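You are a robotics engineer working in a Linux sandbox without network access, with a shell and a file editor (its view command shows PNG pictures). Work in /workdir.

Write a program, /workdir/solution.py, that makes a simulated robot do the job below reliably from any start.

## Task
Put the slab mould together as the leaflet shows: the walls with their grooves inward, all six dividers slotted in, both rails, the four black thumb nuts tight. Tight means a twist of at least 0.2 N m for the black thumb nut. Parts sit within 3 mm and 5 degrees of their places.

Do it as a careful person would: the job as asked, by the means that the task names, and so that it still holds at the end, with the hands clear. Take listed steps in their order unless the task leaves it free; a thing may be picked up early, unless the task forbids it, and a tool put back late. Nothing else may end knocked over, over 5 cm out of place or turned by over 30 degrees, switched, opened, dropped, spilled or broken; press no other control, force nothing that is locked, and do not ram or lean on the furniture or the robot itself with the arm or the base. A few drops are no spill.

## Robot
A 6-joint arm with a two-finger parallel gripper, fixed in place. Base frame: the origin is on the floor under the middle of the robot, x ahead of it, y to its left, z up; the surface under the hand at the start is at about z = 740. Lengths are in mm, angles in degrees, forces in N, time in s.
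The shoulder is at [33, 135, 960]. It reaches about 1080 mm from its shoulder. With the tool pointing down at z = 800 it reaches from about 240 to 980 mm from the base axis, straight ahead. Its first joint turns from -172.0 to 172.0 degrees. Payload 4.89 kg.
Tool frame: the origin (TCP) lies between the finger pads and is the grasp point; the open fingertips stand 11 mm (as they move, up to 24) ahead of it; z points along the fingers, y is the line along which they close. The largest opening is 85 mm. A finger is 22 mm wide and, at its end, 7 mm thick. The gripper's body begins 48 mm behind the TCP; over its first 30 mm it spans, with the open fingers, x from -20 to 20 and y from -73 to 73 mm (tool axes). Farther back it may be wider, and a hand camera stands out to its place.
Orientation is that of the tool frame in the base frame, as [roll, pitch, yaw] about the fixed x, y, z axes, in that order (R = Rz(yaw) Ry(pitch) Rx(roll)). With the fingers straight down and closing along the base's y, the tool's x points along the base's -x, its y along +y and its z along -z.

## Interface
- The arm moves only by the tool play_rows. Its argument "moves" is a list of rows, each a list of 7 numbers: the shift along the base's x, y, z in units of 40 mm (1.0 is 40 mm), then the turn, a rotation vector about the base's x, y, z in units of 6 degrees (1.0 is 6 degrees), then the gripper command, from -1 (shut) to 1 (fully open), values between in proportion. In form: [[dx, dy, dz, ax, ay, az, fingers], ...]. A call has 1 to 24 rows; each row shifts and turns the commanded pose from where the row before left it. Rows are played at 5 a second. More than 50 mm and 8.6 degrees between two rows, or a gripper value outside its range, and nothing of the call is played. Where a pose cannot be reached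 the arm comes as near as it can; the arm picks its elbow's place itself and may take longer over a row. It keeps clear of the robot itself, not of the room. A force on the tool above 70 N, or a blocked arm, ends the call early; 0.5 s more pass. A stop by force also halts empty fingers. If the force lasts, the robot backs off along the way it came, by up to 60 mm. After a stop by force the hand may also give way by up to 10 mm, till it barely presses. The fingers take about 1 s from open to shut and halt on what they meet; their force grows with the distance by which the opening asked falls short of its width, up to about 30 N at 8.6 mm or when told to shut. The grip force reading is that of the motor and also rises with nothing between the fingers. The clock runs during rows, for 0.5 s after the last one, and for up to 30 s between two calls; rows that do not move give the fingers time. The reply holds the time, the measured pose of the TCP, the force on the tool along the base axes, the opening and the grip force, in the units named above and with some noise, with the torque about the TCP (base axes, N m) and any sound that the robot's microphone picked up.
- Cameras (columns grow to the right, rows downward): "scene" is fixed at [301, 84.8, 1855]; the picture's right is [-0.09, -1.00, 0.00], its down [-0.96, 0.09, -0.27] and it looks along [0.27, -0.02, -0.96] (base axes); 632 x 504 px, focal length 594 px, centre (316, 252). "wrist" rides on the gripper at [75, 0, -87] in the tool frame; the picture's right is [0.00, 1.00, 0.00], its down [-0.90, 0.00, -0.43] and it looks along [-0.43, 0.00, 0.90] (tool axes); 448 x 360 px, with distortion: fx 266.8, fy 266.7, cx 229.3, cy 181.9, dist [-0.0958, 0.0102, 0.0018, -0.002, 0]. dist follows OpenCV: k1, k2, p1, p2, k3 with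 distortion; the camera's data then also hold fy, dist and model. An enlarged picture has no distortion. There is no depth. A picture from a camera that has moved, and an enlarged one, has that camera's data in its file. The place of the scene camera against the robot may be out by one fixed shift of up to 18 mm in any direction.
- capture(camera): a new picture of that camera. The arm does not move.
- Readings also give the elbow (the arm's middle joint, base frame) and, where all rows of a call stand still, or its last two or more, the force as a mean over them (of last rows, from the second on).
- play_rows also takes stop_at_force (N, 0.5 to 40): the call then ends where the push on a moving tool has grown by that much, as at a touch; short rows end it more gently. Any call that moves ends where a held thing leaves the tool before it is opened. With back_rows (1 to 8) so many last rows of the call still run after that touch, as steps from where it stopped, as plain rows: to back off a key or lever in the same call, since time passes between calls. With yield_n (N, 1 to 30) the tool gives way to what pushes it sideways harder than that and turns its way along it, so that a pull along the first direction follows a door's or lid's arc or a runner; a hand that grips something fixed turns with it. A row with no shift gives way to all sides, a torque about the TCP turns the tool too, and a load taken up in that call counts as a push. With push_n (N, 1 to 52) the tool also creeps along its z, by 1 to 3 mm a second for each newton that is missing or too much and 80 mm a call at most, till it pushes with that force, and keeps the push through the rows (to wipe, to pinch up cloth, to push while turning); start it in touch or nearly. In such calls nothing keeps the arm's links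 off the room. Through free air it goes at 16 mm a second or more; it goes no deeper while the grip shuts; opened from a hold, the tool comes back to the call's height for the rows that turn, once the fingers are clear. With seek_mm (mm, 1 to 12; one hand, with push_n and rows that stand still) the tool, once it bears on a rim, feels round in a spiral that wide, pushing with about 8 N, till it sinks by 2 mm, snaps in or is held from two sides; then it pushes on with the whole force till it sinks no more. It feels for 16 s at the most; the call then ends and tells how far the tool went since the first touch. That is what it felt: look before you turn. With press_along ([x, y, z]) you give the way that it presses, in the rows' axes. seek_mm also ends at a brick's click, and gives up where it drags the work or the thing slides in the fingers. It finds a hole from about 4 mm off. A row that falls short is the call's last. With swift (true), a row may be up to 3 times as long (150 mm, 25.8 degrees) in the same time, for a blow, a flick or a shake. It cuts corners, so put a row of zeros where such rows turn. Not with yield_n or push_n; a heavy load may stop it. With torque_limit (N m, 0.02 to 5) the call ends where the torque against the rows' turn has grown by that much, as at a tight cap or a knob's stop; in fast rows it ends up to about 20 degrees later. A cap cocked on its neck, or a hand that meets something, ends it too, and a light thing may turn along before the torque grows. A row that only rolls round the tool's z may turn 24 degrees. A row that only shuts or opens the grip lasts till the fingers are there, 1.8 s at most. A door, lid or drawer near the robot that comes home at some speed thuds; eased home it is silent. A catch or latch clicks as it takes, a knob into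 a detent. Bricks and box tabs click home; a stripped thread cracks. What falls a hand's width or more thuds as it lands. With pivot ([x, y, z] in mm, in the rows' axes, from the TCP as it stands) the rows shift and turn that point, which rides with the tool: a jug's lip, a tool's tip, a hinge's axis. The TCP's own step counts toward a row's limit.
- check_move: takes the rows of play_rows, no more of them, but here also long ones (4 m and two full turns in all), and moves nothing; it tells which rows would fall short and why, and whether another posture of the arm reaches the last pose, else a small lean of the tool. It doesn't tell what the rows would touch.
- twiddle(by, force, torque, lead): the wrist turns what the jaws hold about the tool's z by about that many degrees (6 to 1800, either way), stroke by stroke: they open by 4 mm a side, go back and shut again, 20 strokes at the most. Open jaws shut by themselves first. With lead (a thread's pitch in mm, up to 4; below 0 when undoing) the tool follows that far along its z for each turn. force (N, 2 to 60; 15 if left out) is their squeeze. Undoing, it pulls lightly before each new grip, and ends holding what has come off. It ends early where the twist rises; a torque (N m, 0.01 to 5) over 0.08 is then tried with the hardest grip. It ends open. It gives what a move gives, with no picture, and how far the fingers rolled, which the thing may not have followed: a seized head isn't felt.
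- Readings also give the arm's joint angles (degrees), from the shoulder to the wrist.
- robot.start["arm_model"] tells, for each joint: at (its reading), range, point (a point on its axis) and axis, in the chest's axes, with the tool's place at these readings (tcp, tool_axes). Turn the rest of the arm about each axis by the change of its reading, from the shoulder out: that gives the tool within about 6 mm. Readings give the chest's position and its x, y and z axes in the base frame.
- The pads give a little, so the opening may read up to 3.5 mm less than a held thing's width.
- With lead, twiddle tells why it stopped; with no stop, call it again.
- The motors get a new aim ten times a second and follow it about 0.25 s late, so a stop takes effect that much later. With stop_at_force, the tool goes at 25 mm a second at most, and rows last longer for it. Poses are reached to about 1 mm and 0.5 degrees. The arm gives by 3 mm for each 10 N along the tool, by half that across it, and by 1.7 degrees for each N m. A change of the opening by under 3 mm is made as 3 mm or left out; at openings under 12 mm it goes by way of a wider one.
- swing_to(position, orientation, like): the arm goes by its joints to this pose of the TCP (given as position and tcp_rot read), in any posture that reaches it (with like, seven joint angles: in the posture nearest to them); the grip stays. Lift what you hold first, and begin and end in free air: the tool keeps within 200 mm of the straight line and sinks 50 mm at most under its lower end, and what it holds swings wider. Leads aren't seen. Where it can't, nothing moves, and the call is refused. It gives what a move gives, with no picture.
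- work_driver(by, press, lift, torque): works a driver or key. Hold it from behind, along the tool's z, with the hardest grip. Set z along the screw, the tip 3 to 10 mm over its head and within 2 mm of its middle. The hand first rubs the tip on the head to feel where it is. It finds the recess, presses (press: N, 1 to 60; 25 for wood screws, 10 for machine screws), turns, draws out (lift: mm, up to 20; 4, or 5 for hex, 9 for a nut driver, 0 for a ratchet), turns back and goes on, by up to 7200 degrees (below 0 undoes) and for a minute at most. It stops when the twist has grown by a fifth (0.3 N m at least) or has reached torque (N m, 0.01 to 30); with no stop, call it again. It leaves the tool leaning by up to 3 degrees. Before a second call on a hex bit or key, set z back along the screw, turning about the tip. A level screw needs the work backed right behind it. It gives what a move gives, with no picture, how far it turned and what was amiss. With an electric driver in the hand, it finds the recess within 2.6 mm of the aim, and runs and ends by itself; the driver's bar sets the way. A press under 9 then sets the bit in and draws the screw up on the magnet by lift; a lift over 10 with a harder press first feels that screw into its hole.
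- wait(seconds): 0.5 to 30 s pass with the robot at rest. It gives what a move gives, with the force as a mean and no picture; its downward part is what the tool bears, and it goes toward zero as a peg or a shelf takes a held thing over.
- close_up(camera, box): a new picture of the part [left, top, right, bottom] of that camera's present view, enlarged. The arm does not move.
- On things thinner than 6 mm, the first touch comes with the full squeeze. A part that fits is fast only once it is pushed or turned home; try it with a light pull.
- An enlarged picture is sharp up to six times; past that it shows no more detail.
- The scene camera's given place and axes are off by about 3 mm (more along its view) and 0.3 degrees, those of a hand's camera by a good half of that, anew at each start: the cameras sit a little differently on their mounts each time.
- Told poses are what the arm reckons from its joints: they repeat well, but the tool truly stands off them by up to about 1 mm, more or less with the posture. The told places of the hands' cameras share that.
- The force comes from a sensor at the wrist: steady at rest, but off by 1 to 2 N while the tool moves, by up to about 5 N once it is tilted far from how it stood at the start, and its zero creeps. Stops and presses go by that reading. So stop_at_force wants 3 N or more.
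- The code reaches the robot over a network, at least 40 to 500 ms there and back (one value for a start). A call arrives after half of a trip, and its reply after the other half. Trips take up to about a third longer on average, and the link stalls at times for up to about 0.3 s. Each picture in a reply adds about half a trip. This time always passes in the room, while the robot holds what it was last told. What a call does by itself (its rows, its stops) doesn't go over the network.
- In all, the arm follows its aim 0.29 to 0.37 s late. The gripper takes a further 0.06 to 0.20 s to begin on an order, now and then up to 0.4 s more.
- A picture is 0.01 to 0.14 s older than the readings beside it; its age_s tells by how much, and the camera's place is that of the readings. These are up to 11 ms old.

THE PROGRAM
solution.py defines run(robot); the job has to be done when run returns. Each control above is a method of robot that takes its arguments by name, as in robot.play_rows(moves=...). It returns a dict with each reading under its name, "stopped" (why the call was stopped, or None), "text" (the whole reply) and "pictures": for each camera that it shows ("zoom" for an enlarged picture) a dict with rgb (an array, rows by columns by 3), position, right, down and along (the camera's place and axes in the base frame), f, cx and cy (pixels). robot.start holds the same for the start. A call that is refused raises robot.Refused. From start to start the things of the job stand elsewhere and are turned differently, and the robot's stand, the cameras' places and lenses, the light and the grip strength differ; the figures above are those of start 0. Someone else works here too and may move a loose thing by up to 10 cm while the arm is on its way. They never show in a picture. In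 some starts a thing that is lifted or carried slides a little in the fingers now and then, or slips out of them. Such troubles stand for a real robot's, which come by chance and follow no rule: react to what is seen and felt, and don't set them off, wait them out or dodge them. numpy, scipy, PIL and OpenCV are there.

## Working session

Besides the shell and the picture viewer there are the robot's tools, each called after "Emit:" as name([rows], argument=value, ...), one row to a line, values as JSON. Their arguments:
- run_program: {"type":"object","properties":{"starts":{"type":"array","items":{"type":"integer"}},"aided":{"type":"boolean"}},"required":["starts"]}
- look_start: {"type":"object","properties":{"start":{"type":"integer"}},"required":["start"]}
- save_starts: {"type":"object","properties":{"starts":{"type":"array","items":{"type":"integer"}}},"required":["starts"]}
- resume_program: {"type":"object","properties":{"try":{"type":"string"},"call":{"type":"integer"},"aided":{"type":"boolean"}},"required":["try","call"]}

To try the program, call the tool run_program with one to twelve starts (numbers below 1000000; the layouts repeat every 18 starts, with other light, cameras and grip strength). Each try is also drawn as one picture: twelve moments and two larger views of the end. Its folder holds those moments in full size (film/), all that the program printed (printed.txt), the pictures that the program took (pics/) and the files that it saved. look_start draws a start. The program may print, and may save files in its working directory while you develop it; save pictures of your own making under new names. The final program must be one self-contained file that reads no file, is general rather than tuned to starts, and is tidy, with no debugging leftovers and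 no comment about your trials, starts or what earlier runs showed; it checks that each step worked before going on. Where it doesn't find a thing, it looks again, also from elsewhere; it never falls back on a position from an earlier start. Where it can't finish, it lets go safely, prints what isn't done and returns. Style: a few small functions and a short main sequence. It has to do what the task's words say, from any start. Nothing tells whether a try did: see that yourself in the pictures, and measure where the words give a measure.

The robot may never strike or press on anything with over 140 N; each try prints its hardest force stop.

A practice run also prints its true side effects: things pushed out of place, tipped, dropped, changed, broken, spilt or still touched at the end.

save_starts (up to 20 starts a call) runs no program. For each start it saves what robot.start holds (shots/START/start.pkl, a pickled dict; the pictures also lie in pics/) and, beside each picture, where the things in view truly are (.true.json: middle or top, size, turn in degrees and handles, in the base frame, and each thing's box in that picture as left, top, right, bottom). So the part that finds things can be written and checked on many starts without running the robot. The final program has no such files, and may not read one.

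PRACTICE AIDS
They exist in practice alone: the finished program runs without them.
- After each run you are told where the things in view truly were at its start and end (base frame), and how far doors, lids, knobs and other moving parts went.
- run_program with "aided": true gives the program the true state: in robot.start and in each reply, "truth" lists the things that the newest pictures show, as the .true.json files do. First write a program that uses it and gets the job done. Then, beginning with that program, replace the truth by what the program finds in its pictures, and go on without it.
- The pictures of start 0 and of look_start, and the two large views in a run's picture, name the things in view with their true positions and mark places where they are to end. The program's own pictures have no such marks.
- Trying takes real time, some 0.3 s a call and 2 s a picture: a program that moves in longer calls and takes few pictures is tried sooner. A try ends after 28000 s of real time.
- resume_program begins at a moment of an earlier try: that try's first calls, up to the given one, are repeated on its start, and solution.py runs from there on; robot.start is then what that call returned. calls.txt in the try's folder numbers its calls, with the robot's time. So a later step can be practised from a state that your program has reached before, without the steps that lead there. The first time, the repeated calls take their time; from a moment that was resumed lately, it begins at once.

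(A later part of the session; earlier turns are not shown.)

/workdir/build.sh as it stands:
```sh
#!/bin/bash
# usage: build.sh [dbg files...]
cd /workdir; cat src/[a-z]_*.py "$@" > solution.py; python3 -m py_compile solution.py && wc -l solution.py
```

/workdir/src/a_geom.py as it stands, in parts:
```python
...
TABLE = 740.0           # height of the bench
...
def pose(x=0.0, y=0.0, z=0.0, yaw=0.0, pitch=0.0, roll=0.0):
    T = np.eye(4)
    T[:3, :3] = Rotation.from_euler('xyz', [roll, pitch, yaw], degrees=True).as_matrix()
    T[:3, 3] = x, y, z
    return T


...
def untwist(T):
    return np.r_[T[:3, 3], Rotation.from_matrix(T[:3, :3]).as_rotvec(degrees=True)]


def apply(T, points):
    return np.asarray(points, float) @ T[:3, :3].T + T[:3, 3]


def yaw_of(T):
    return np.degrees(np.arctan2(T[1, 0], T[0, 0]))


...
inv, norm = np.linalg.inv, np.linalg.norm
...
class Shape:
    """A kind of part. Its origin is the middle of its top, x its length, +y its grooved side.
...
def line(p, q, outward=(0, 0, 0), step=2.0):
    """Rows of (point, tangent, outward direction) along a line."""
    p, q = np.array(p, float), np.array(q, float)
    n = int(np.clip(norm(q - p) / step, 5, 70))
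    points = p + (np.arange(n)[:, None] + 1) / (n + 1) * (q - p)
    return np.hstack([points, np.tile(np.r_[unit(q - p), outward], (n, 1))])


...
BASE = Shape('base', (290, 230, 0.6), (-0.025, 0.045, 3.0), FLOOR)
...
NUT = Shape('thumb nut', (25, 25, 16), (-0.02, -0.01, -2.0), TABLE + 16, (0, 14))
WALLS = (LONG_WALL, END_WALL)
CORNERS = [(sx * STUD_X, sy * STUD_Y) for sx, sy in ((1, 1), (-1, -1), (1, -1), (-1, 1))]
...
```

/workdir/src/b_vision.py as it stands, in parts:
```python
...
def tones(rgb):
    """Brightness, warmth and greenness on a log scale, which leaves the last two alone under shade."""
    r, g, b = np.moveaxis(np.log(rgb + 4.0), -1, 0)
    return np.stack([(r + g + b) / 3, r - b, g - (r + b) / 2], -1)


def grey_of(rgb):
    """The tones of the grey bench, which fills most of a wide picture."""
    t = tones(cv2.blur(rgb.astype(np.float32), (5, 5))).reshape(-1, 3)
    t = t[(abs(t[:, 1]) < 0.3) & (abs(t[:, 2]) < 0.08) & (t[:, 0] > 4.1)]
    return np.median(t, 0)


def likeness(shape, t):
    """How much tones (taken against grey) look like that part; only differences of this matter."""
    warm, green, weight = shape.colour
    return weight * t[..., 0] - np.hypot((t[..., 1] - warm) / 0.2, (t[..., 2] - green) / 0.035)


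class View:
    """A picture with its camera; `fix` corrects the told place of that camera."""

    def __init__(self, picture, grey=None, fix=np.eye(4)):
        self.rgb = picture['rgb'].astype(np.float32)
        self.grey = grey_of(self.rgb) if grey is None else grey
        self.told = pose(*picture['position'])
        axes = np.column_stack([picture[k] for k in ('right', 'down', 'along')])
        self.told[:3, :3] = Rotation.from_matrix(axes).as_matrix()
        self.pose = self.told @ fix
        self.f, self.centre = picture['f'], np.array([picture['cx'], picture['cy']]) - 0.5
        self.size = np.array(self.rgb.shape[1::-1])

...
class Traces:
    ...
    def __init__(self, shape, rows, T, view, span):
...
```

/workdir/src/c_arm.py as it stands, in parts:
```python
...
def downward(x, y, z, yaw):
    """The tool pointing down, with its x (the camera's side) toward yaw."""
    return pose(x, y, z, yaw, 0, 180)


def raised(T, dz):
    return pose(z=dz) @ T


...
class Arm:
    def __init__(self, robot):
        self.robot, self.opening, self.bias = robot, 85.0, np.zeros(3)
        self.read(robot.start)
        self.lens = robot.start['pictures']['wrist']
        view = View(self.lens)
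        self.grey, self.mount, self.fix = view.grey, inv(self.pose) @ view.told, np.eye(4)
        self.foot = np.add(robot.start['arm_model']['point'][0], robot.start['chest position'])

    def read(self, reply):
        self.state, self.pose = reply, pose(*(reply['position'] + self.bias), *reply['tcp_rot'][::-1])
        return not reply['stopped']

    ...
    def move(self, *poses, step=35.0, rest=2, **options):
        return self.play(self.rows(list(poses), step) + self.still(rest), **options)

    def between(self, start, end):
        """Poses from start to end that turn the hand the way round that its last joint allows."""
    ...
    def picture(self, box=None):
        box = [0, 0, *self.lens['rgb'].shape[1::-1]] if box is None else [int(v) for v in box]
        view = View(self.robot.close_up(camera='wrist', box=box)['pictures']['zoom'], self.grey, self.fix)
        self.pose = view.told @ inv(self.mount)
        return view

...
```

View /workdir/tmp/m.png

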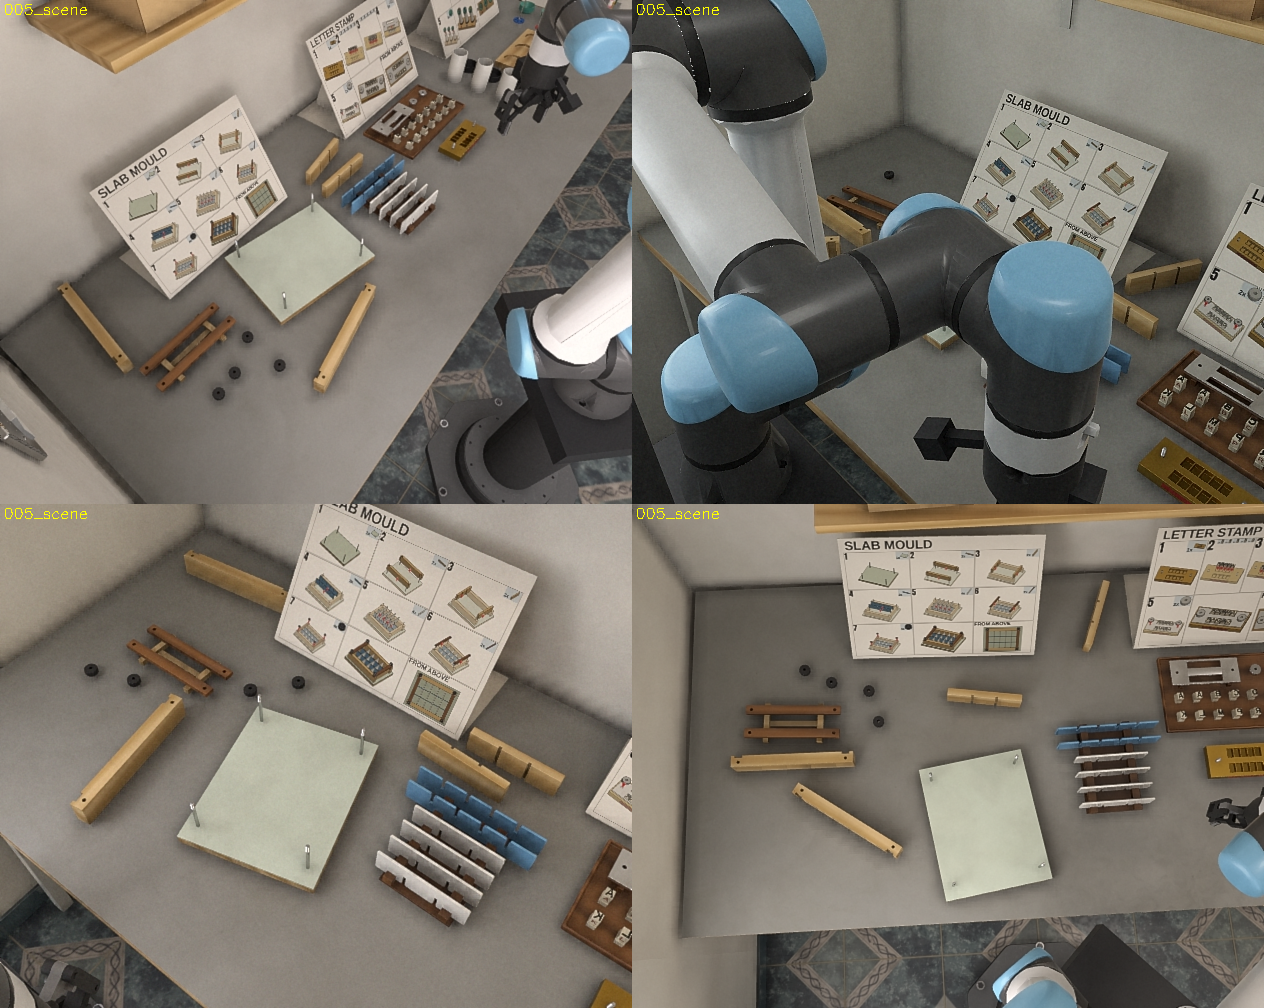

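View /workdir/tmp/m2.png

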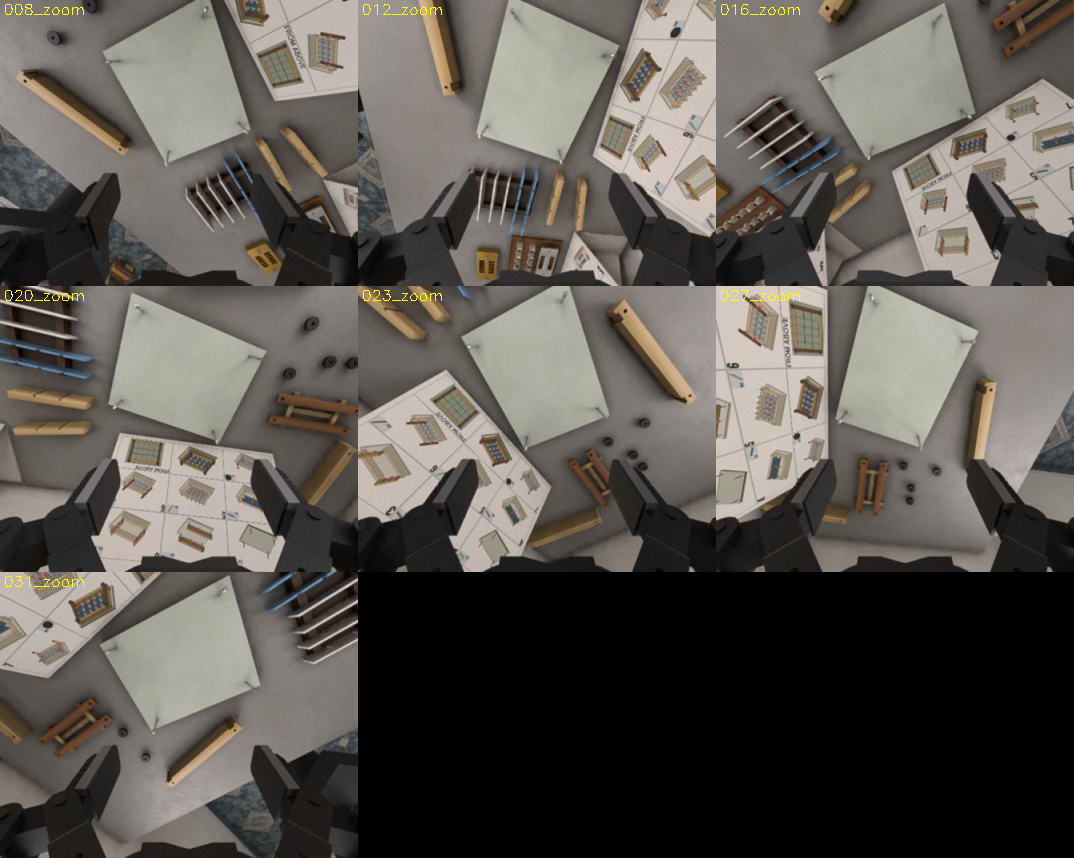

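```bash
cd /workdir && cat > src/dbg_rec1.py <<'EOF'


import pickle
def run(robot):
    arm = Arm(robot)
    log = []
    def glance():
        r = robot.close_up(camera='wrist', box=[0, 0, 448, 360])
        p = r['pictures']['zoom']
        log.append(dict(pic=p, pose=arm.pose, truth=r.get('truth')))
    def over(az, rho, tilt):
        return pose(*arm.foot[:2], 0, az) @ pose(rho, 0, 1080, 0, -tilt) @ downward(0, 0, 0, 180)
    arm.move(raised(arm.pose, 1080 - arm.pose[2, 3]), rest=0)
    for az, rho, tilt in ((-55, 350, 0), (-55, 430, 24), (-30, 430, 24), (-20, 350, 0), (-5, 430, 24), (20, 430, 24), (15, 350, 0)):
        ok = arm.move(*arm.between(arm.pose, over(az, rho, tilt)), rest=3)
        miss = untwist(inv(over(az, rho, tilt)) @ arm.pose)
        if not ok or abs(miss).max() > 3: print(az, rho, tilt, ok, miss.round(1), arm.state['stopped'])
        glance()
    pickle.dump(dict(log=log, start=robot.start), open('log.pkl', 'wb'))
EOF
./build.sh src/dbg_rec1.py
```

```text
807 solution.py
```

Emit:
run_program(starts=[36,37,38,39,40,41,42,43,44], aided=true)

```text
start 36: the program ran to its end; ended at 22 s after 15 calls; force stops 0; side effects: none; picture: runs/020_start36/film.png
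truly, at the start (base frame, mm): slab mould base middle [625.0, 46.0, 784.0], turned 91.0 degrees; long wall middle [472.0, 322.0, 762.0], turned -90.0 degrees; end wall middle [741.0, -272.0, 762.0], turned -69.0 degrees; long divider middle [615.0, -293.0, 769.0], turned -103.0 degrees; clamp rail middle [710.0, 315.0, 756.0], turned -75.0 degrees; long wall middle [586.0, 364.0, 762.0], turned 83.0 degrees; end wall middle [911.0, -232.0, 762.0], turned -50.0 degrees; long divider middle [648.0, -301.0, 769.0], turned -103.0 degrees; clamp rail middle [763.0, 329.0, 756.0], turned -75.0 degrees; cross divider middle [482.0, -263.0, 769.0], turned -103.0 degrees; cross divider middle [515.0, -271.0, 769.0], turned -103.0 degrees; cross divider middle [548.0, -278.0, 769.0], turned -103.0 degrees; cross divider middle [581.0, -286.0, 769.0], turned -103.0 degrees; black thumb nut middle [849.0, 460.0, 748.0], turned -30.0 degrees; black thumb nut middle [813.0, 533.0, 748.0], turned 155.0 degrees; black thumb nut middle [845.0, 287.0, 748.0], turned 120.0 degrees
truly, at the end (base frame, mm): slab mould base middle [625.0, 46.0, 784.0], turned 91.0 degrees; long wall middle [472.0, 322.0, 762.0], turned -90.0 degrees; end wall middle [741.0, -272.0, 762.0], turned -69.0 degrees; long divider middle [615.0, -293.0, 769.0], turned -103.0 degrees; clamp rail middle [710.0, 315.0, 756.0], turned -75.0 degrees; long wall middle [586.0, 364.0, 762.0], turned 83.0 degrees; end wall middle [911.0, -232.0, 762.0], turned -50.0 degrees; long divider middle [648.0, -301.0, 769.0], turned -103.0 degrees; clamp rail middle [763.0, 329.0, 756.0], turned -75.0 degrees; cross divider middle [482.0, -263.0, 769.0], turned -103.0 degrees; cross divider middle [515.0, -271.0, 769.0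], turned -103.0 degrees; cross divider middle [548.0, -278.0, 769.0], turned -103.0 degrees; cross divider middle [581.0, -286.0, 769.0], turned -103.0 degrees; black thumb nut middle [849.0, 460.0, 748.0], turned -30.0 degrees; black thumb nut middle [813.0, 533.0, 748.0], turned 155.0 degrees; black thumb nut middle [845.0, 287.0, 748.0], turned 120.0 degrees

start 37: the program ran to its end; ended at 19 s after 15 calls; force stops 0; side effects: none; picture: runs/020_start37/film.png
truly, at the start (base frame, mm): slab mould base middle [602.0, -31.0, 784.0], turned -87.0 degrees; long wall middle [411.0, 307.0, 762.0], turned 62.0 degrees; end wall middle [771.0, -288.0, 762.0], turned -81.0 degrees; long divider middle [655.0, -320.0, 769.0], turned -89.0 degrees; clamp rail middle [681.0, 280.0, 756.0], turned -78.0 degrees; long wall middle [570.0, 300.0, 762.0], turned 91.0 degrees; end wall middle [878.0, -322.0, 762.0], turned -80.0 degrees; long divider middle [689.0, -320.0, 769.0], turned -89.0 degrees; clamp rail middle [734.0, 291.0, 756.0], turned -78.0 degrees; cross divider middle [519.0, -322.0, 769.0], turned -89.0 degrees; cross divider middle [553.0, -321.0, 769.0], turned -89.0 degrees; cross divider middle [587.0, -321.0, 769.0], turned -89.0 degrees; cross divider middle [621.0, -321.0, 769.0], turned -89.0 degrees; black thumb nut middle [830.0, 270.0, 748.0], turned -161.0 degrees; black thumb nut middle [783.0, 54.0, 748.0], turned -3.0 degrees; black thumb nut middle [831.0, 458.0, 748.0], turned -158.0 degrees
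truly, at the end (base frame, mm): slab mould base middle [602.0, -31.0, 784.0], turned -87.0 degrees; long wall middle [411.0, 307.0, 762.0], turned 62.0 degrees; end wall middle [771.0, -288.0, 762.0], turned -81.0 degrees; long divider middle [655.0, -320.0, 769.0], turned -89.0 degrees; clamp rail middle [681.0, 280.0, 756.0], turned -78.0 degrees; long wall middle [570.0, 300.0, 762.0], turned 91.0 degrees; end wall middle [878.0, -322.0, 762.0], turned -80.0 degrees; long divider middle [689.0, -320.0, 769.0], turned -89.0 degrees; clamp rail middle [734.0, 291.0, 756.0], turned -78.0 degrees; cross divider middle [519.0, -322.0, 769.0], turned -89.0 degrees; cross divider middle [553.0, -321.0, 769.0], turned -89.0 degrees; cross divider middle [587.0, -321.0, 769.0], turned -89.0 degrees; cross divider middle [621.0, -321.0, 769.0], turned -89.0 degrees; black thumb nut middle [774.0, 492.0, 748.0], turned 95.0 degrees; black thumb nut middle [830.0, 270.0, 748.0], turned -161.0 degrees; black thumb nut middle [783.0, 54.0, 748.0], turned -3.0 degrees

start 38: the program ran to its end; ended at 23 s after 15 calls; force stops 0; side effects: none; picture: runs/020_start38/film.png
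truly, at the start (base frame, mm): slab mould base middle [439.0, -231.0, 784.0], turned -98.0 degrees; long wall middle [537.0, 133.0, 762.0], turned 85.0 degrees; end wall middle [834.0, -536.0, 762.0], turned 53.0 degrees; long divider middle [706.0, -603.0, 769.0], turned -97.0 degrees; clamp rail middle [668.0, 73.0, 756.0], turned -78.0 degrees; long wall middle [601.0, 96.0, 762.0], turned 89.0 degrees; end wall middle [679.0, -387.0, 762.0], turned -25.0 degrees; long divider middle [740.0, -607.0, 769.0], turned -97.0 degrees; clamp rail middle [721.0, 85.0, 756.0], turned -78.0 degrees; cross divider middle [571.0, -588.0, 769.0], turned -97.0 degrees; cross divider middle [605.0, -591.0, 769.0], turned -97.0 degrees; cross divider middle [638.0, -595.0, 769.0], turned -97.0 degrees; cross divider middle [672.0, -599.0, 769.0], turned -97.0 degrees; black thumb nut middle [944.0, 39.0, 748.0], turned 35.0 degrees; black thumb nut middle [652.0, -130.0, 748.0], turned 99.0 degrees; black thumb nut middle [752.0, -309.0, 748.0], turned -80.0 degrees
truly, at the end (base frame, mm): slab mould base middle [439.0, -231.0, 784.0], turned -98.0 degrees; long wall middle [537.0, 133.0, 762.0], turned 85.0 degrees; end wall middle [834.0, -536.0, 762.0], turned 53.0 degrees; long divider middle [706.0, -603.0, 769.0], turned -97.0 degrees; clamp rail middle [668.0, 73.0, 756.0], turned -78.0 degrees; long wall middle [601.0, 96.0, 762.0], turned 89.0 degrees; end wall middle [679.0, -387.0, 762.0], turned -25.0 degrees; long divider middle [740.0, -607.0, 769.0], turned -97.0 degrees; clamp rail middle [721.0, 85.0, 756.0], turned -78.0 degrees; cross divider middle [571.0, -588.0, 769.0], turned -97.0 degrees; cross divider middle [605.0, -591.0, 769.0], turned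 -97.0 degrees; cross divider middle [638.0, -595.0, 769.0], turned -97.0 degrees; cross divider middle [672.0, -599.0, 769.0], turned -97.0 degrees; black thumb nut middle [944.0, 39.0, 748.0], turned 35.0 degrees; black thumb nut middle [652.0, -130.0, 748.0], turned 99.0 degrees; black thumb nut middle [752.0, -309.0, 748.0], turned -80.0 degrees

start 39: the program ran to its end; ended at 20 s after 15 calls; force stops 0; side effects: none; picture: runs/020_start39/film.png
truly, at the start (base frame, mm): slab mould base middle [480.0, -217.0, 784.0], turned 144.0 degrees; long wall middle [702.0, -23.0, 762.0], turned -170.0 degrees; end wall middle [668.0, -431.0, 762.0], turned -144.0 degrees; long divider middle [394.0, -534.0, 769.0], turned -134.0 degrees; clamp rail middle [933.0, -83.0, 756.0], turned -138.0 degrees; long wall middle [882.0, -40.0, 762.0], turned 44.0 degrees; end wall middle [606.0, -757.0, 762.0], turned 114.0 degrees; long divider middle [418.0, -557.0, 769.0], turned -134.0 degrees; clamp rail middle [969.0, -123.0, 756.0], turned -138.0 degrees; cross divider middle [296.0, -440.0, 769.0], turned -134.0 degrees; cross divider middle [320.0, -463.0, 769.0], turned -134.0 degrees; cross divider middle [345.0, -487.0, 769.0], turned -134.0 degrees; cross divider middle [369.0, -510.0, 769.0], turned -134.0 degrees; black thumb nut middle [876.0, -271.0, 748.0], turned -180.0 degrees; black thumb nut middle [810.0, -233.0, 748.0], turned -137.0 degrees; black thumb nut middle [954.0, -229.0, 748.0], turned 88.0 degrees
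truly, at the end (base frame, mm): slab mould base middle [480.0, -217.0, 784.0], turned 144.0 degrees; long wall middle [702.0, -23.0, 762.0], turned -170.0 degrees; end wall middle [668.0, -431.0, 762.0], turned -144.0 degrees; long divider middle [394.0, -534.0, 769.0], turned -134.0 degrees; clamp rail middle [933.0, -83.0, 756.0], turned -138.0 degrees; long wall middle [882.0, -40.0, 762.0], turned 44.0 degrees; end wall middle [606.0, -757.0, 762.0], turned 114.0 degrees; long divider middle [418.0, -557.0, 769.0], turned -134.0 degrees; clamp rail middle [969.0, -123.0, 756.0], turned -138.0 degrees; cross divider middle [296.0, -440.0, 769.0], turned -134.0 degrees; cross divider middle [320.0, -463.0, 769.0], turned -134.0 degrees; cross divider middle [345.0, -487.0, 769.0], turned -134.0 degrees; cross divider middle [369.0, -510.0, 769.0], turned -134.0 degrees; black thumb nut middle [876.0, -271.0, 748.0], turned -180.0 degrees; black thumb nut middle [810.0, -233.0, 748.0], turned -137.0 degrees; black thumb nut middle [954.0, -229.0, 748.0], turned 88.0 degrees

start 40: the program ran to its end; ended at 21 s after 15 calls; force stops 0; side effects: none; picture: runs/020_start40/film.png
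truly, at the start (base frame, mm): slab mould base middle [578.0, -226.0, 784.0], turned -92.0 degrees; long wall middle [345.0, -136.0, 762.0], turned 62.0 degrees; end wall middle [435.0, -542.0, 762.0], turned -122.0 degrees; long divider middle [661.0, -527.0, 769.0], turned -91.0 degrees; clamp rail middle [587.0, 142.0, 756.0], turned -94.0 degrees; long wall middle [391.0, 137.0, 762.0], turned 170.0 degrees; end wall middle [851.0, -522.0, 762.0], turned 138.0 degrees; long divider middle [695.0, -528.0, 769.0], turned -91.0 degrees; clamp rail middle [641.0, 138.0, 756.0], turned -94.0 degrees; cross divider middle [525.0, -526.0, 769.0], turned -91.0 degrees; cross divider middle [559.0, -526.0, 769.0], turned -91.0 degrees; cross divider middle [593.0, -527.0, 769.0], turned -91.0 degrees; cross divider middle [627.0, -527.0, 769.0], turned -91.0 degrees; black thumb nut middle [732.0, 139.0, 748.0], turned -111.0 degrees; black thumb nut middle [820.0, 63.0, 748.0], turned -93.0 degrees; black thumb nut middle [608.0, 1.0, 748.0], turned -11.0 degrees
truly, at the end (base frame, mm): slab mould base middle [578.0, -226.0, 784.0], turned -92.0 degrees; long wall middle [345.0, -136.0, 762.0], turned 62.0 degrees; end wall middle [435.0, -542.0, 762.0], turned -122.0 degrees; long divider middle [661.0, -527.0, 769.0], turned -91.0 degrees; clamp rail middle [587.0, 142.0, 756.0], turned -94.0 degrees; long wall middle [391.0, 137.0, 762.0], turned 170.0 degrees; end wall middle [851.0, -522.0, 762.0], turned 138.0 degrees; long divider middle [695.0, -528.0, 769.0], turned -91.0 degrees; clamp rail middle [641.0, 138.0, 756.0], turned -94.0 degrees; cross divider middle [525.0, -526.0, 769.0], turned -91.0 degrees; cross divider middle [559.0, -526.0, 769.0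], turned -91.0 degrees; cross divider middle [593.0, -527.0, 769.0], turned -91.0 degrees; cross divider middle [627.0, -527.0, 769.0], turned -91.0 degrees; black thumb nut middle [732.0, 139.0, 748.0], turned -111.0 degrees; black thumb nut middle [820.0, 63.0, 748.0], turned -93.0 degrees; black thumb nut middle [608.0, 1.0, 748.0], turned -11.0 degrees

start 41: the program ran to its end; ended at 19 s after 15 calls; force stops 0; side effects: none; picture: runs/020_start41/film.png
truly, at the start (base frame, mm): slab mould base middle [649.0, -155.0, 784.0], turned -174.0 degrees; long wall middle [403.0, 28.0, 762.0], turned -109.0 degrees; end wall middle [769.0, -421.0, 762.0], turned -92.0 degrees; long divider middle [649.0, -460.0, 769.0], turned -105.0 degrees; clamp rail middle [683.0, 141.0, 756.0], turned -85.0 degrees; long wall middle [606.0, 171.0, 762.0], turned 89.0 degrees; end wall middle [892.0, -501.0, 762.0], turned -14.0 degrees; long divider middle [682.0, -469.0, 769.0], turned -105.0 degrees; clamp rail middle [737.0, 146.0, 756.0], turned -85.0 degrees; cross divider middle [518.0, -425.0, 769.0], turned -105.0 degrees; cross divider middle [550.0, -433.0, 769.0], turned -105.0 degrees; cross divider middle [583.0, -442.0, 769.0], turned -105.0 degrees; cross divider middle [616.0, -451.0, 769.0], turned -105.0 degrees; black thumb nut middle [752.0, 373.0, 748.0], turned -121.0 degrees; black thumb nut middle [835.0, 131.0, 748.0], turned -172.0 degrees; black thumb nut middle [505.0, 21.0, 748.0], turned 146.0 degrees
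truly, at the end (base frame, mm): slab mould base middle [649.0, -155.0, 784.0], turned -174.0 degrees; long wall middle [403.0, 28.0, 762.0], turned -109.0 degrees; end wall middle [769.0, -421.0, 762.0], turned -92.0 degrees; long divider middle [649.0, -460.0, 769.0], turned -105.0 degrees; clamp rail middle [683.0, 141.0, 756.0], turned -85.0 degrees; long wall middle [606.0, 171.0, 762.0], turned 89.0 degrees; end wall middle [892.0, -501.0, 762.0], turned -14.0 degrees; long divider middle [682.0, -469.0, 769.0], turned -105.0 degrees; clamp rail middle [737.0, 146.0, 756.0], turned -85.0 degrees; cross divider middle [518.0, -425.0, 769.0], turned -105.0 degrees; cross divider middle [550.0, -433.0, 769.0], turned -105.0 degrees; cross divider middle [583.0, -442.0, 769.0], turned -105.0 degrees; cross divider middle [616.0, -451.0, 769.0], turned -105.0 degrees; black thumb nut middle [752.0, 373.0, 748.0], turned -121.0 degrees; black thumb nut middle [835.0, 131.0, 748.0], turned -172.0 degrees; black thumb nut middle [505.0, 21.0, 748.0], turned 146.0 degrees

start 42: the program ran to its end; ended at 26 s after 15 calls; force stops 0; side effects: none; picture: runs/020_start42/film.png
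truly, at the start (base frame, mm): slab mould base middle [606.0, -152.0, 784.0], turned 93.0 degrees; long wall middle [316.0, 45.0, 762.0], turned -116.0 degrees; end wall middle [709.0, -439.0, 762.0], turned -88.0 degrees; long divider middle [611.0, -452.0, 769.0], turned -100.0 degrees; clamp rail middle [652.0, 134.0, 756.0], turned -72.0 degrees; long wall middle [550.0, 184.0, 762.0], turned 81.0 degrees; end wall middle [878.0, -484.0, 762.0], turned 153.0 degrees; long divider middle [644.0, -458.0, 769.0], turned -100.0 degrees; clamp rail middle [704.0, 150.0, 756.0], turned -72.0 degrees; cross divider middle [477.0, -428.0, 769.0], turned -100.0 degrees; cross divider middle [511.0, -434.0, 769.0], turned -100.0 degrees; cross divider middle [544.0, -440.0, 769.0], turned -100.0 degrees; cross divider middle [578.0, -446.0, 769.0], turned -100.0 degrees; black thumb nut middle [850.0, 200.0, 748.0], turned 1.0 degrees; black thumb nut middle [678.0, 305.0, 748.0], turned 95.0 degrees; black thumb nut middle [753.0, 289.0, 748.0], turned 130.0 degrees
truly, at the end (base frame, mm): slab mould base middle [606.0, -152.0, 784.0], turned 93.0 degrees; long wall middle [316.0, 45.0, 762.0], turned -116.0 degrees; end wall middle [709.0, -439.0, 762.0], turned -88.0 degrees; long divider middle [611.0, -452.0, 769.0], turned -100.0 degrees; clamp rail middle [652.0, 134.0, 756.0], turned -72.0 degrees; long wall middle [550.0, 184.0, 762.0], turned 81.0 degrees; end wall middle [878.0, -484.0, 762.0], turned 153.0 degrees; long divider middle [644.0, -458.0, 769.0], turned -100.0 degrees; clamp rail middle [704.0, 150.0, 756.0], turned -72.0 degrees; cross divider middle [477.0, -428.0, 769.0], turned -100.0 degrees; cross divider middle [511.0, -434.0,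 769.0], turned -100.0 degrees; cross divider middle [544.0, -440.0, 769.0], turned -100.0 degrees; cross divider middle [578.0, -446.0, 769.0], turned -100.0 degrees; black thumb nut middle [850.0, 200.0, 748.0], turned 1.0 degrees; black thumb nut middle [678.0, 305.0, 748.0], turned 95.0 degrees; black thumb nut middle [753.0, 289.0, 748.0], turned 130.0 degrees

start 43: the program ran to its end; ended at 19 s after 15 calls; force stops 0; side effects: none; picture: runs/020_start43/film.png
truly, at the start (base frame, mm): slab mould base middle [561.0, -196.0, 784.0], turned 3.0 degrees; long wall middle [639.0, 129.0, 762.0], turned -81.0 degrees; end wall middle [803.0, -496.0, 762.0], turned -59.0 degrees; long divider middle [642.0, -449.0, 769.0], turned -63.0 degrees; clamp rail middle [751.0, 143.0, 756.0], turned -75.0 degrees; long wall middle [448.0, 99.0, 762.0], turned 88.0 degrees; end wall middle [813.0, -249.0, 762.0], turned -108.0 degrees; long divider middle [672.0, -433.0, 769.0], turned -63.0 degrees; clamp rail middle [803.0, 157.0, 756.0], turned -75.0 degrees; cross divider middle [521.0, -511.0, 769.0], turned -63.0 degrees; cross divider middle [551.0, -495.0, 769.0], turned -63.0 degrees; cross divider middle [581.0, -480.0, 769.0], turned -63.0 degrees; cross divider middle [611.0, -464.0, 769.0], turned -63.0 degrees; black thumb nut middle [813.0, -128.0, 748.0], turned 178.0 degrees; black thumb nut middle [888.0, -20.0, 748.0], turned 11.0 degrees; black thumb nut middle [885.0, -219.0, 748.0], turned -140.0 degrees
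truly, at the end (base frame, mm): slab mould base middle [561.0, -196.0, 784.0], turned 3.0 degrees; long wall middle [639.0, 129.0, 762.0], turned -81.0 degrees; end wall middle [803.0, -496.0, 762.0], turned -59.0 degrees; long divider middle [642.0, -449.0, 769.0], turned -63.0 degrees; clamp rail middle [751.0, 143.0, 756.0], turned -75.0 degrees; long wall middle [448.0, 99.0, 762.0], turned 88.0 degrees; end wall middle [813.0, -249.0, 762.0], turned -108.0 degrees; long divider middle [672.0, -433.0, 769.0], turned -63.0 degrees; clamp rail middle [803.0, 157.0, 756.0], turned -75.0 degrees; cross divider middle [521.0, -511.0, 769.0], turned -63.0 degrees; cross divider middle [551.0, -495.0, 769.0], turned -63.0 degrees; cross divider middle [581.0, -480.0, 769.0], turned -63.0 degrees; cross divider middle [611.0, -464.0, 769.0], turned -63.0 degrees; black thumb nut middle [813.0, -128.0, 748.0], turned 178.0 degrees; black thumb nut middle [888.0, -20.0, 748.0], turned 11.0 degrees; black thumb nut middle [885.0, -219.0, 748.0], turned -140.0 degrees

start 44: the program ran to its end; ended at 19 s after 15 calls; force stops 0; side effects: none; picture: runs/020_start44/film.png
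truly, at the start (base frame, mm): slab mould base middle [417.0, -188.0, 784.0], turned -6.0 degrees; long wall middle [357.0, 265.0, 762.0], turned 142.0 degrees; end wall middle [342.0, -477.0, 762.0], turned 136.0 degrees; long divider middle [639.0, -441.0, 769.0], turned -94.0 degrees; clamp rail middle [645.0, 121.0, 756.0], turned -89.0 degrees; long wall middle [507.0, 111.0, 762.0], turned 94.0 degrees; end wall middle [882.0, -374.0, 762.0], turned -3.0 degrees; long divider middle [673.0, -443.0, 769.0], turned -94.0 degrees; clamp rail middle [699.0, 122.0, 756.0], turned -89.0 degrees; cross divider middle [503.0, -432.0, 769.0], turned -94.0 degrees; cross divider middle [537.0, -434.0, 769.0], turned -94.0 degrees; cross divider middle [571.0, -436.0, 769.0], turned -94.0 degrees; cross divider middle [605.0, -439.0, 769.0], turned -94.0 degrees; black thumb nut middle [693.0, 426.0, 748.0], turned -128.0 degrees; black thumb nut middle [871.0, 209.0, 748.0], turned 171.0 degrees; black thumb nut middle [758.0, 169.0, 748.0], turned -71.0 degrees
truly, at the end (base frame, mm): slab mould base middle [417.0, -188.0, 784.0], turned -6.0 degrees; long wall middle [357.0, 265.0, 762.0], turned 142.0 degrees; end wall middle [342.0, -477.0, 762.0], turned 136.0 degrees; long divider middle [639.0, -441.0, 769.0], turned -94.0 degrees; clamp rail middle [645.0, 121.0, 756.0], turned -89.0 degrees; long wall middle [507.0, 111.0, 762.0], turned 94.0 degrees; end wall middle [882.0, -374.0, 762.0], turned -3.0 degrees; long divider middle [673.0, -443.0, 769.0], turned -94.0 degrees; clamp rail middle [699.0, 122.0, 756.0], turned -89.0 degrees; cross divider middle [503.0, -432.0, 769.0], turned -94.0 degrees; cross divider middle [537.0, -434.0, 769.0],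 turned -94.0 degrees; cross divider middle [571.0, -436.0, 769.0], turned -94.0 degrees; cross divider middle [605.0, -439.0, 769.0], turned -94.0 degrees; black thumb nut middle [693.0, 426.0, 748.0], turned -128.0 degrees; black thumb nut middle [871.0, 209.0, 748.0], turned 171.0 degrees; black thumb nut middle [758.0, 169.0, 748.0], turned -71.0 degrees
```

```bash
cd /workdir && cat > tmp/s1.py <<'EOF'
import pickle,sys,glob,time
sys.path.insert(0,'/workdir')
from solution import *
def load(f):
    D=pickle.load(open(f,'rb')); return D
rows=[]
for s in (36,38,39,41,44):
    D=load(f'runs/020_start{s}/log.pkl')
    rows.append(np.hstack([cv2.resize(l['pic']['rgb'][:216,:,::-1],None,fx=.5,fy=.5,interpolation=cv2.INTER_AREA) for l in D['log']]))
cv2.imwrite('tmp/m.png',np.vstack(rows))
EOF
python3 tmp/s1.py
```

```text
(no output)
```

View /workdir/tmp/m.png

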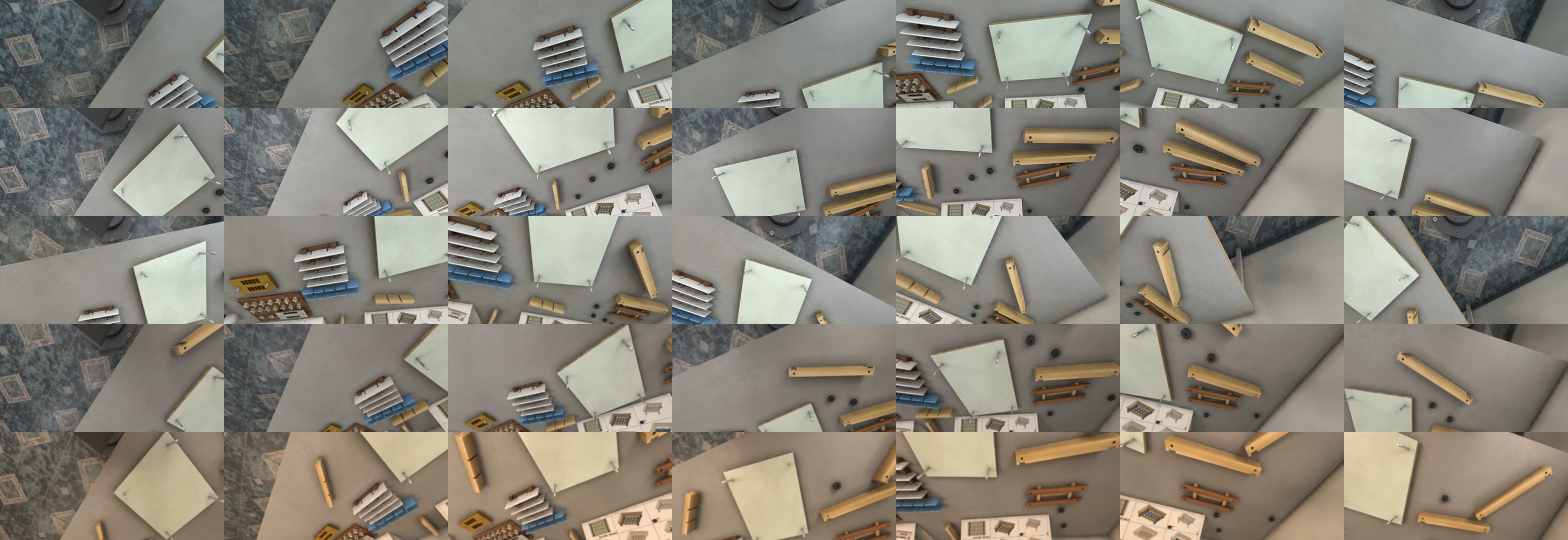

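```bash
cd /workdir && python3 - <<'EOF'
import re
s=open('src/b_vision.py').read()
old=s[s.index('def grey_of'):s.index('def likeness')]
new='''def grey_of(views):
    """The tones of the grey bench, which is most of what is light and smooth in wide pictures."""
    t = tones(cv2.blur(np.vstack([view.rgb for view in views]), (5, 5)))
    rough = cv2.morphologyEx(t[..., 0], cv2.MORPH_GRADIENT, np.ones((15, 15)))
    return np.median(t[(rough < np.median(rough)) & (t[..., 0] > np.median(t[..., 0]) - 0.4)], 0)


'''
s=s.replace(old,new)
s=s.replace('''    def __init__(self, picture, grey=None, fix=np.eye(4)):
        self.rgb = picture['rgb'].astype(np.float32)
        self.grey = grey_of(self.rgb) if grey is None else grey
''','''    def __init__(self, picture, grey, fix):
        self.rgb, self.grey = picture['rgb'].astype(np.float32), grey
''')
open('src/b_vision.py','w').write(s)
s=open('src/c_arm.py').read()
s=s.replace('''        view = View(self.lens)
        self.grey, self.mount, self.fix = view.grey, inv(self.pose) @ view.told, np.eye(4)
''','''        self.grey, self.fix = np.zeros(3), np.eye(4)
        self.mount = inv(self.pose) @ View(self.lens, self.grey, self.fix).told
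''')
open('src/c_arm.py','w').write(s)
s=open('src/a_geom.py').read()
s=s.replace('''WALLS = (''','''LEAFLET = Shape('leaflet', (420, 10, 0.6), (0.0, 0.0, 3.0), TABLE)
WALLS = (''')
open('src/a_geom.py','w').write(s)
EOF
cat > src/d_survey.py <<'EOF'


# ---------------------------------------------------------------- finding things on the bench

def chart(shape, views, frame, count):
    """A square map of how much each spot looks like that part from its top to its foot. Steep views count most.

    frame takes the map's pixels (column, row, 1) to places on the bench.
    """
    spots = np.stack([*np.meshgrid(*[np.arange(count, dtype=np.float32)] * 2)], -1) @ frame[:2, :2].T + frame[:2, 2]
    total, weights = np.float32(1e-6 * likeness(shape, np.zeros(3))), np.float32(1e-6)
    for view in views:
        like = likeness(shape, tones(view.rgb) - view.grey).astype(np.float32)
        fade = np.minimum(cv2.distanceTransform(np.pad(np.ones(view.size[::-1] - 2, np.uint8), 1), cv2.DIST_C, 3), 20)
        lens = np.array([[view.f, 0, view.centre[0]], [0, view.f, view.centre[1]], [0, 0, 1]])
        layers = []
        for z in (shape.rest, shape.rest - 0.8 * shape.size[2]):
            H = lens @ inv(view.pose)[:3] @ np.insert(frame, 2, [0, 0, z], 0)
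            layers.append(cv2.warpPerspective(np.dstack([like, fade]), H, (count, count),
                                              flags=cv2.INTER_LINEAR | cv2.WARP_INVERSE_MAP))
        like, fade = np.moveaxis(np.minimum(*layers), -1, 0)
        weight = fade / (1 + ((spots - view.pose[:2, 3]) ** 2).sum(-1) / 200 ** 2) ** 3
        total, weights = total + weight * like, weights + weight
    return (total / weights).astype(np.float32)


def contrast(image, length, width, sides):
    """By how much a box at each pixel stands out from the strips beyond its ends and along the given sides."""
    strip, gap = max(2, min(width // 2, 4)), 1.5
    def mean(size, dx=0.0, dy=0.0):
        return np.roll(cv2.blur(image, size), (-round(dy), -round(dx)), (0, 1))
    flanks = [mean((length, strip), dy=s * ((width + strip) / 2 + gap)) for s in sides]
    ends = [mean((2 * strip, width), dx=s * (length / 2 + strip + gap)) for s in (-1, 1)]
    inner = mean((length, width))
    return inner - 0.75 * np.max(flanks, 0) - 0.25 * np.maximum(*ends)


def candidates(shape, views, middle, radius):
    """Poses within radius of middle at which that part may lie, as (merit, pose), the likeliest first."""
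    mm = float(np.clip(shape.size[1] / 5, 1.3, 5.0))
    count = int(2 * (radius + shape.size[0] / 2) / mm)
    half = (count - 1) / 2
    frame = np.array([[mm, 0, middle[0] - mm * half], [0, mm, middle[1] - mm * half], [0, 0, 1]])
    image, found = chart(shape, views, frame, count), []
    box = [int(v / mm) // 2 * 2 + 1 for v in shape.size[:2] * (0.8 if shape is NUT else 1.0)]
    for yaw in np.arange(-180, 0, 45.0 if shape is NUT else np.degrees(4 * mm / shape.size[0])):
        turn = cv2.getRotationMatrix2D((half, half), yaw, 1.0)
        turned = cv2.warpAffine(image, turn, (count, count), borderMode=cv2.BORDER_REPLICATE)
        merit = contrast(turned, *box, (-1,) if shape is LEAFLET else (-1, 1))
        for row, column in np.argwhere((merit > 0.35) & (merit >= cv2.dilate(merit, np.ones((15, 15))))):
            T = pose(*middle[:2], shape.rest, yaw) @ pose((column - half) * mm, (row - half) * mm)
            if norm(T[:2, 3] - middle[:2]) < radius:
                found.append((merit[row, column], T))
    kept = []
    for merit, T in sorted(found, key=lambda one: -one[0]):
        if len(kept) < 16 and all((abs(apply(inv(K), T[:3, 3])[:2]) > shape.size[:2] / 2 + 10).any() for _, K in kept):
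            kept.append((merit, T))
    return kept
EOF
./build.sh; cat > tmp/s1.py <<'EOF'
import pickle,sys,glob,time
sys.path.insert(0,'/workdir')
from solution import *
np.set_printoptions(suppress=True,linewidth=200)
ims=[]
for s in range(36,45):
    D=pickle.load(open(f'runs/020_start{s}/log.pkl','rb'))
    views=[View({**l['pic'],'rgb':l['pic']['rgb'][:212]},None,np.eye(4)) for l in D['log']]
    g=grey_of(views)
    for v in views: v.grey=g
    t=time.time()
    c=candidates(LEAFLET,[views[k] for k in (1,2,4,5)],(650,-150),700)
    b=candidates(BASE,views,(650,-150),700)
    print(s,g.round(3),round(time.time()-t,1),[(round(float(m),2),*T[:2,3].round().astype(int).tolist(),round(yaw_of(T),1)) for m,T in c[:3]],'\n    ',[(round(float(m),2),*T[:2,3].round().astype(int).tolist(),round(yaw_of(T),1)) for m,T in b[:2]])
    fr=np.array([[3,0,100],[0,3,-750],[0,0,1.]])
    im=chart(LEAFLET,[views[k] for k in (1,2,4,5)],fr,450)
    im=cv2.cvtColor(np.clip(im*50+128,0,255).astype(np.uint8),cv2.COLOR_GRAY2BGR)
    for m,T in c[:2]:
        p=(apply(T,[(-210,0,0),(210,0,0)])[:,:2]-[100,-750])/3
        cv2.line(im,tuple(p[0].astype(int).tolist()),tuple(p[1].astype(int).tolist()),(0,0,255),1)
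    ims.append(im[::-1,:330])
cv2.imwrite('tmp/m.png',np.vstack([np.hstack(ims[:5]),np.hstack(ims[5:]+ims[:1])]))
EOF
python3 tmp/s1.py
```

```text
846 solution.py
36 [4.939 0.007 0.03 ] 4.8 [(3.52, 669, -489, np.float64(-93.8)), (2.24, 652, -475, np.float64(-88.3)), (2.24, 660, -731, np.float64(-90.5))] 
     [(2.47, 624, 52, np.float64(-89.1)), (0.99, 410, -647, np.float64(-97.0))]
37 [5.019 0.09  0.012] 4.7 [(2.62, 652, -802, np.float64(-122.2)), (2.58, 607, -547, np.float64(-89.4)), (2.16, 607, -771, np.float64(-90.5))] 
     [(2.42, 602, -26, np.float64(-85.2)), (0.88, 360, -247, np.float64(-85.2))]
38 [5.055 0.029 0.01 ] 5.0 [(4.36, 649, -839, np.float64(-120.0)), (3.27, 689, -824, np.float64(-129.8)), (3.27, 570, -760, np.float64(-92.7))] 
     [(2.29, 441, -228, np.float64(-97.0)), (0.89, 668, -662, np.float64(-180.0))]
39 [5.03  0.047 0.02 ] 4.4 [(3.27, 283, -642, np.float64(-136.3)), (3.06, 297, -654, np.float64(-142.9)), (2.14, 243, -653, np.float64(-127.6))] 
     [(2.26, 480, -220, np.float64(-33.8)), (1.04, 163, -360, np.float64(-136.5))]
40 [4.846 0.071 0.023] 4.8 [(3.57, 542, -707, np.float64(-87.2)), (2.62, 663, -803, np.float64(-120.0)), (2.55, 559, -728, np.float64(-93.8))] 
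     [(2.46, 578, -229, np.float64(-93.1)), (0.88, 297, -751, np.float64(-69.4))]
41 [4.912 0.104 0.008] 4.8 [(2.83, 600, -683, np.float64(-90.5)), (2.31, 704, -725, np.float64(-121.1)), (2.18, 617, -671, np.float64(-97.1))] 
     [(2.24, 643, -154, np.float64(-172.1)), (0.94, 365, -322, np.float64(-89.1))]
42 [4.828 0.05  0.014] 4.6 [(3.01, 550, -694, np.float64(-91.6)), (2.26, 656, -810, np.float64(-120.0)), (2.22, 566, -655, np.float64(-97.1))] 
     [(2.64, 613, -153, np.float64(-89.1)), (0.93, 951, -40, np.float64(-18.0))]
43 [4.806 0.173 0.011] 4.8 [(2.16, 659, -814, np.float64(-118.9)), (1.91, 744, -692, np.float64(-125.4)), (1.79, 340, -536, np.float64(-90.5))] 
     [(2.6, 562, -198, np.float64(-180.0)), (1.21, 697, -598, np.float64(-160.2))]
44 [4.951 0.29  0.016] 5.3 [(2.89, 558, -614, np.float64(-93.8)), (2.58, 510, -612, np.float64(-89.4)), (2.34, 527, -616, np.float64(-84.0))] 
     [(2.36, 422, -188, np.float64(-10.1)), (0.79, 290, -707, np.float64(-61.5))]
```

View /workdir/tmp/m.png

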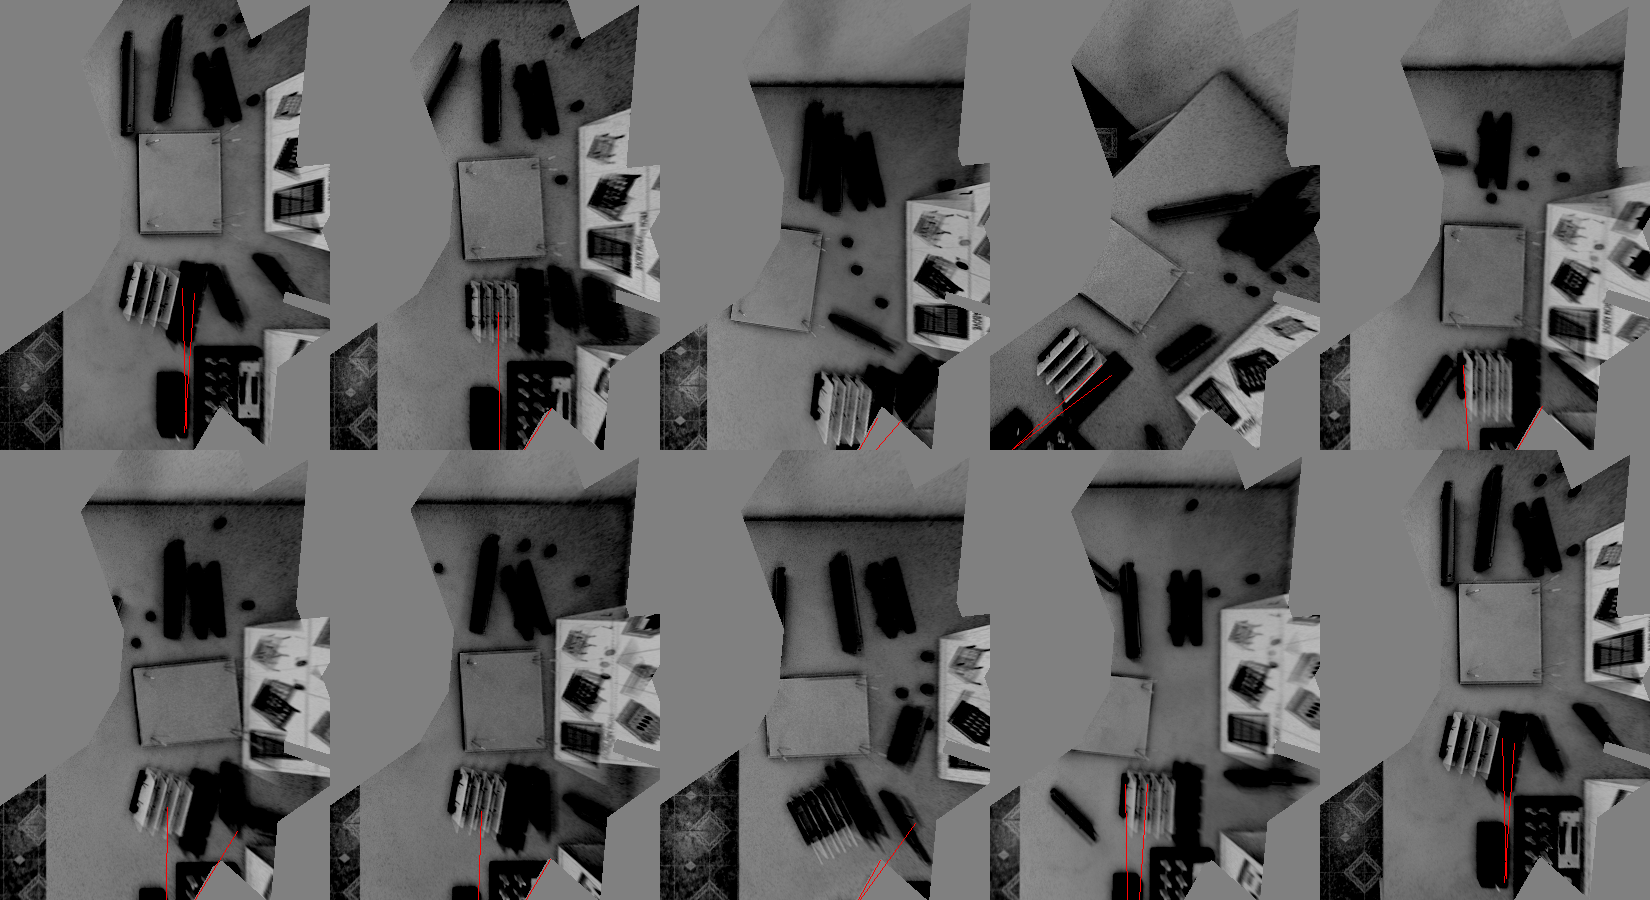

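```bash
cd /workdir && python3 - <<'EOF'
s=open('src/d_survey.py').read()
s=s.replace('''    total, weights = np.float32(1e-6 * likeness(shape, np.zeros(3))), np.float32(1e-6)
''','''    floor = likeness(shape, np.zeros(3)) - 0.6
    total, weights = 1e-6 * floor, 1e-6
''').replace("like = likeness(shape, tones(view.rgb) - view.grey).astype","like = np.maximum(likeness(shape, tones(view.rgb) - view.grey), floor).astype")
open('src/d_survey.py','w').write(s)
EOF
./build.sh; sed -i 's/round(yaw_of(T),1)/round(float(yaw_of(T)),1)/g' tmp/s1.py; python3 tmp/s1.py
```

```text
847 solution.py
36 [4.939 0.007 0.03 ] 3.9 [(1.07, 903, 117, -90.5), (0.82, 1097, 102, -173.5), (0.55, 419, 214, -69.8)] 
     [(2.4, 629, 47, -89.1), (0.6, 989, -45, -93.1)]
37 [5.019 0.09  0.012] 4.5 [(1.03, 855, 3, -89.4), (0.84, 957, -248, -22.8), (0.64, 1015, -72, -92.7)] 
     [(2.3, 602, -26, -85.2), (0.68, 954, -152, -85.2)]
38 [5.055 0.029 0.01 ] 4.4 [(0.89, 846, -219, -89.4), (0.68, 944, 12, -166.9), (0.58, 246, -709, -90.5)] 
     [(2.23, 441, -228, -97.0), (0.59, 946, -147, -81.2)]
39 [5.03  0.047 0.02 ] 4.3 [(0.81, 814, -457, -136.3), (0.54, 785, -554, -53.4), (0.47, 959, -423, -162.5)] 
     [(2.18, 480, -220, -33.8), (0.52, 820, -512, -112.8)]
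40 [4.846 0.071 0.023] 4.2 [(1.0, 778, -227, -92.7), (0.82, 953, -256, -18.5), (0.66, 980, 24, -166.9)] 
     [(2.3, 578, -224, -93.1), (0.63, 924, -135, -10.1)]
41 [4.912 0.104 0.008] 4.6 [(1.01, 1019, -287, -17.4), (0.86, 927, -360, -5.4), (0.83, 839, -147, -90.5)] 
     [(2.12, 643, -158, -176.0), (0.78, 940, -108, -85.2)]
42 [4.828 0.05  0.014] 4.5 [(1.02, 958, -260, -17.4), (0.92, 783, -122, -90.5), (0.61, 893, -333, -5.4)] 
     [(2.23, 607, -148, -89.1), (0.64, 918, -29, -18.0)]
43 [4.806 0.173 0.011] 4.5 [(0.87, 945, -176, -90.5), (0.74, 1136, 79, -165.8), (0.67, 979, -269, -17.4)] 
     [(2.4, 562, -198, -180.0), (0.56, 980, -110, -93.1)]
44 [4.951 0.29  0.016] 4.2 [(1.03, 800, -94, -90.5), (0.8, 988, -272, -17.4), (0.62, 988, 57, -163.6)] 
     [(2.25, 417, -188, -6.1), (0.64, 927, -1, -18.0)]
```

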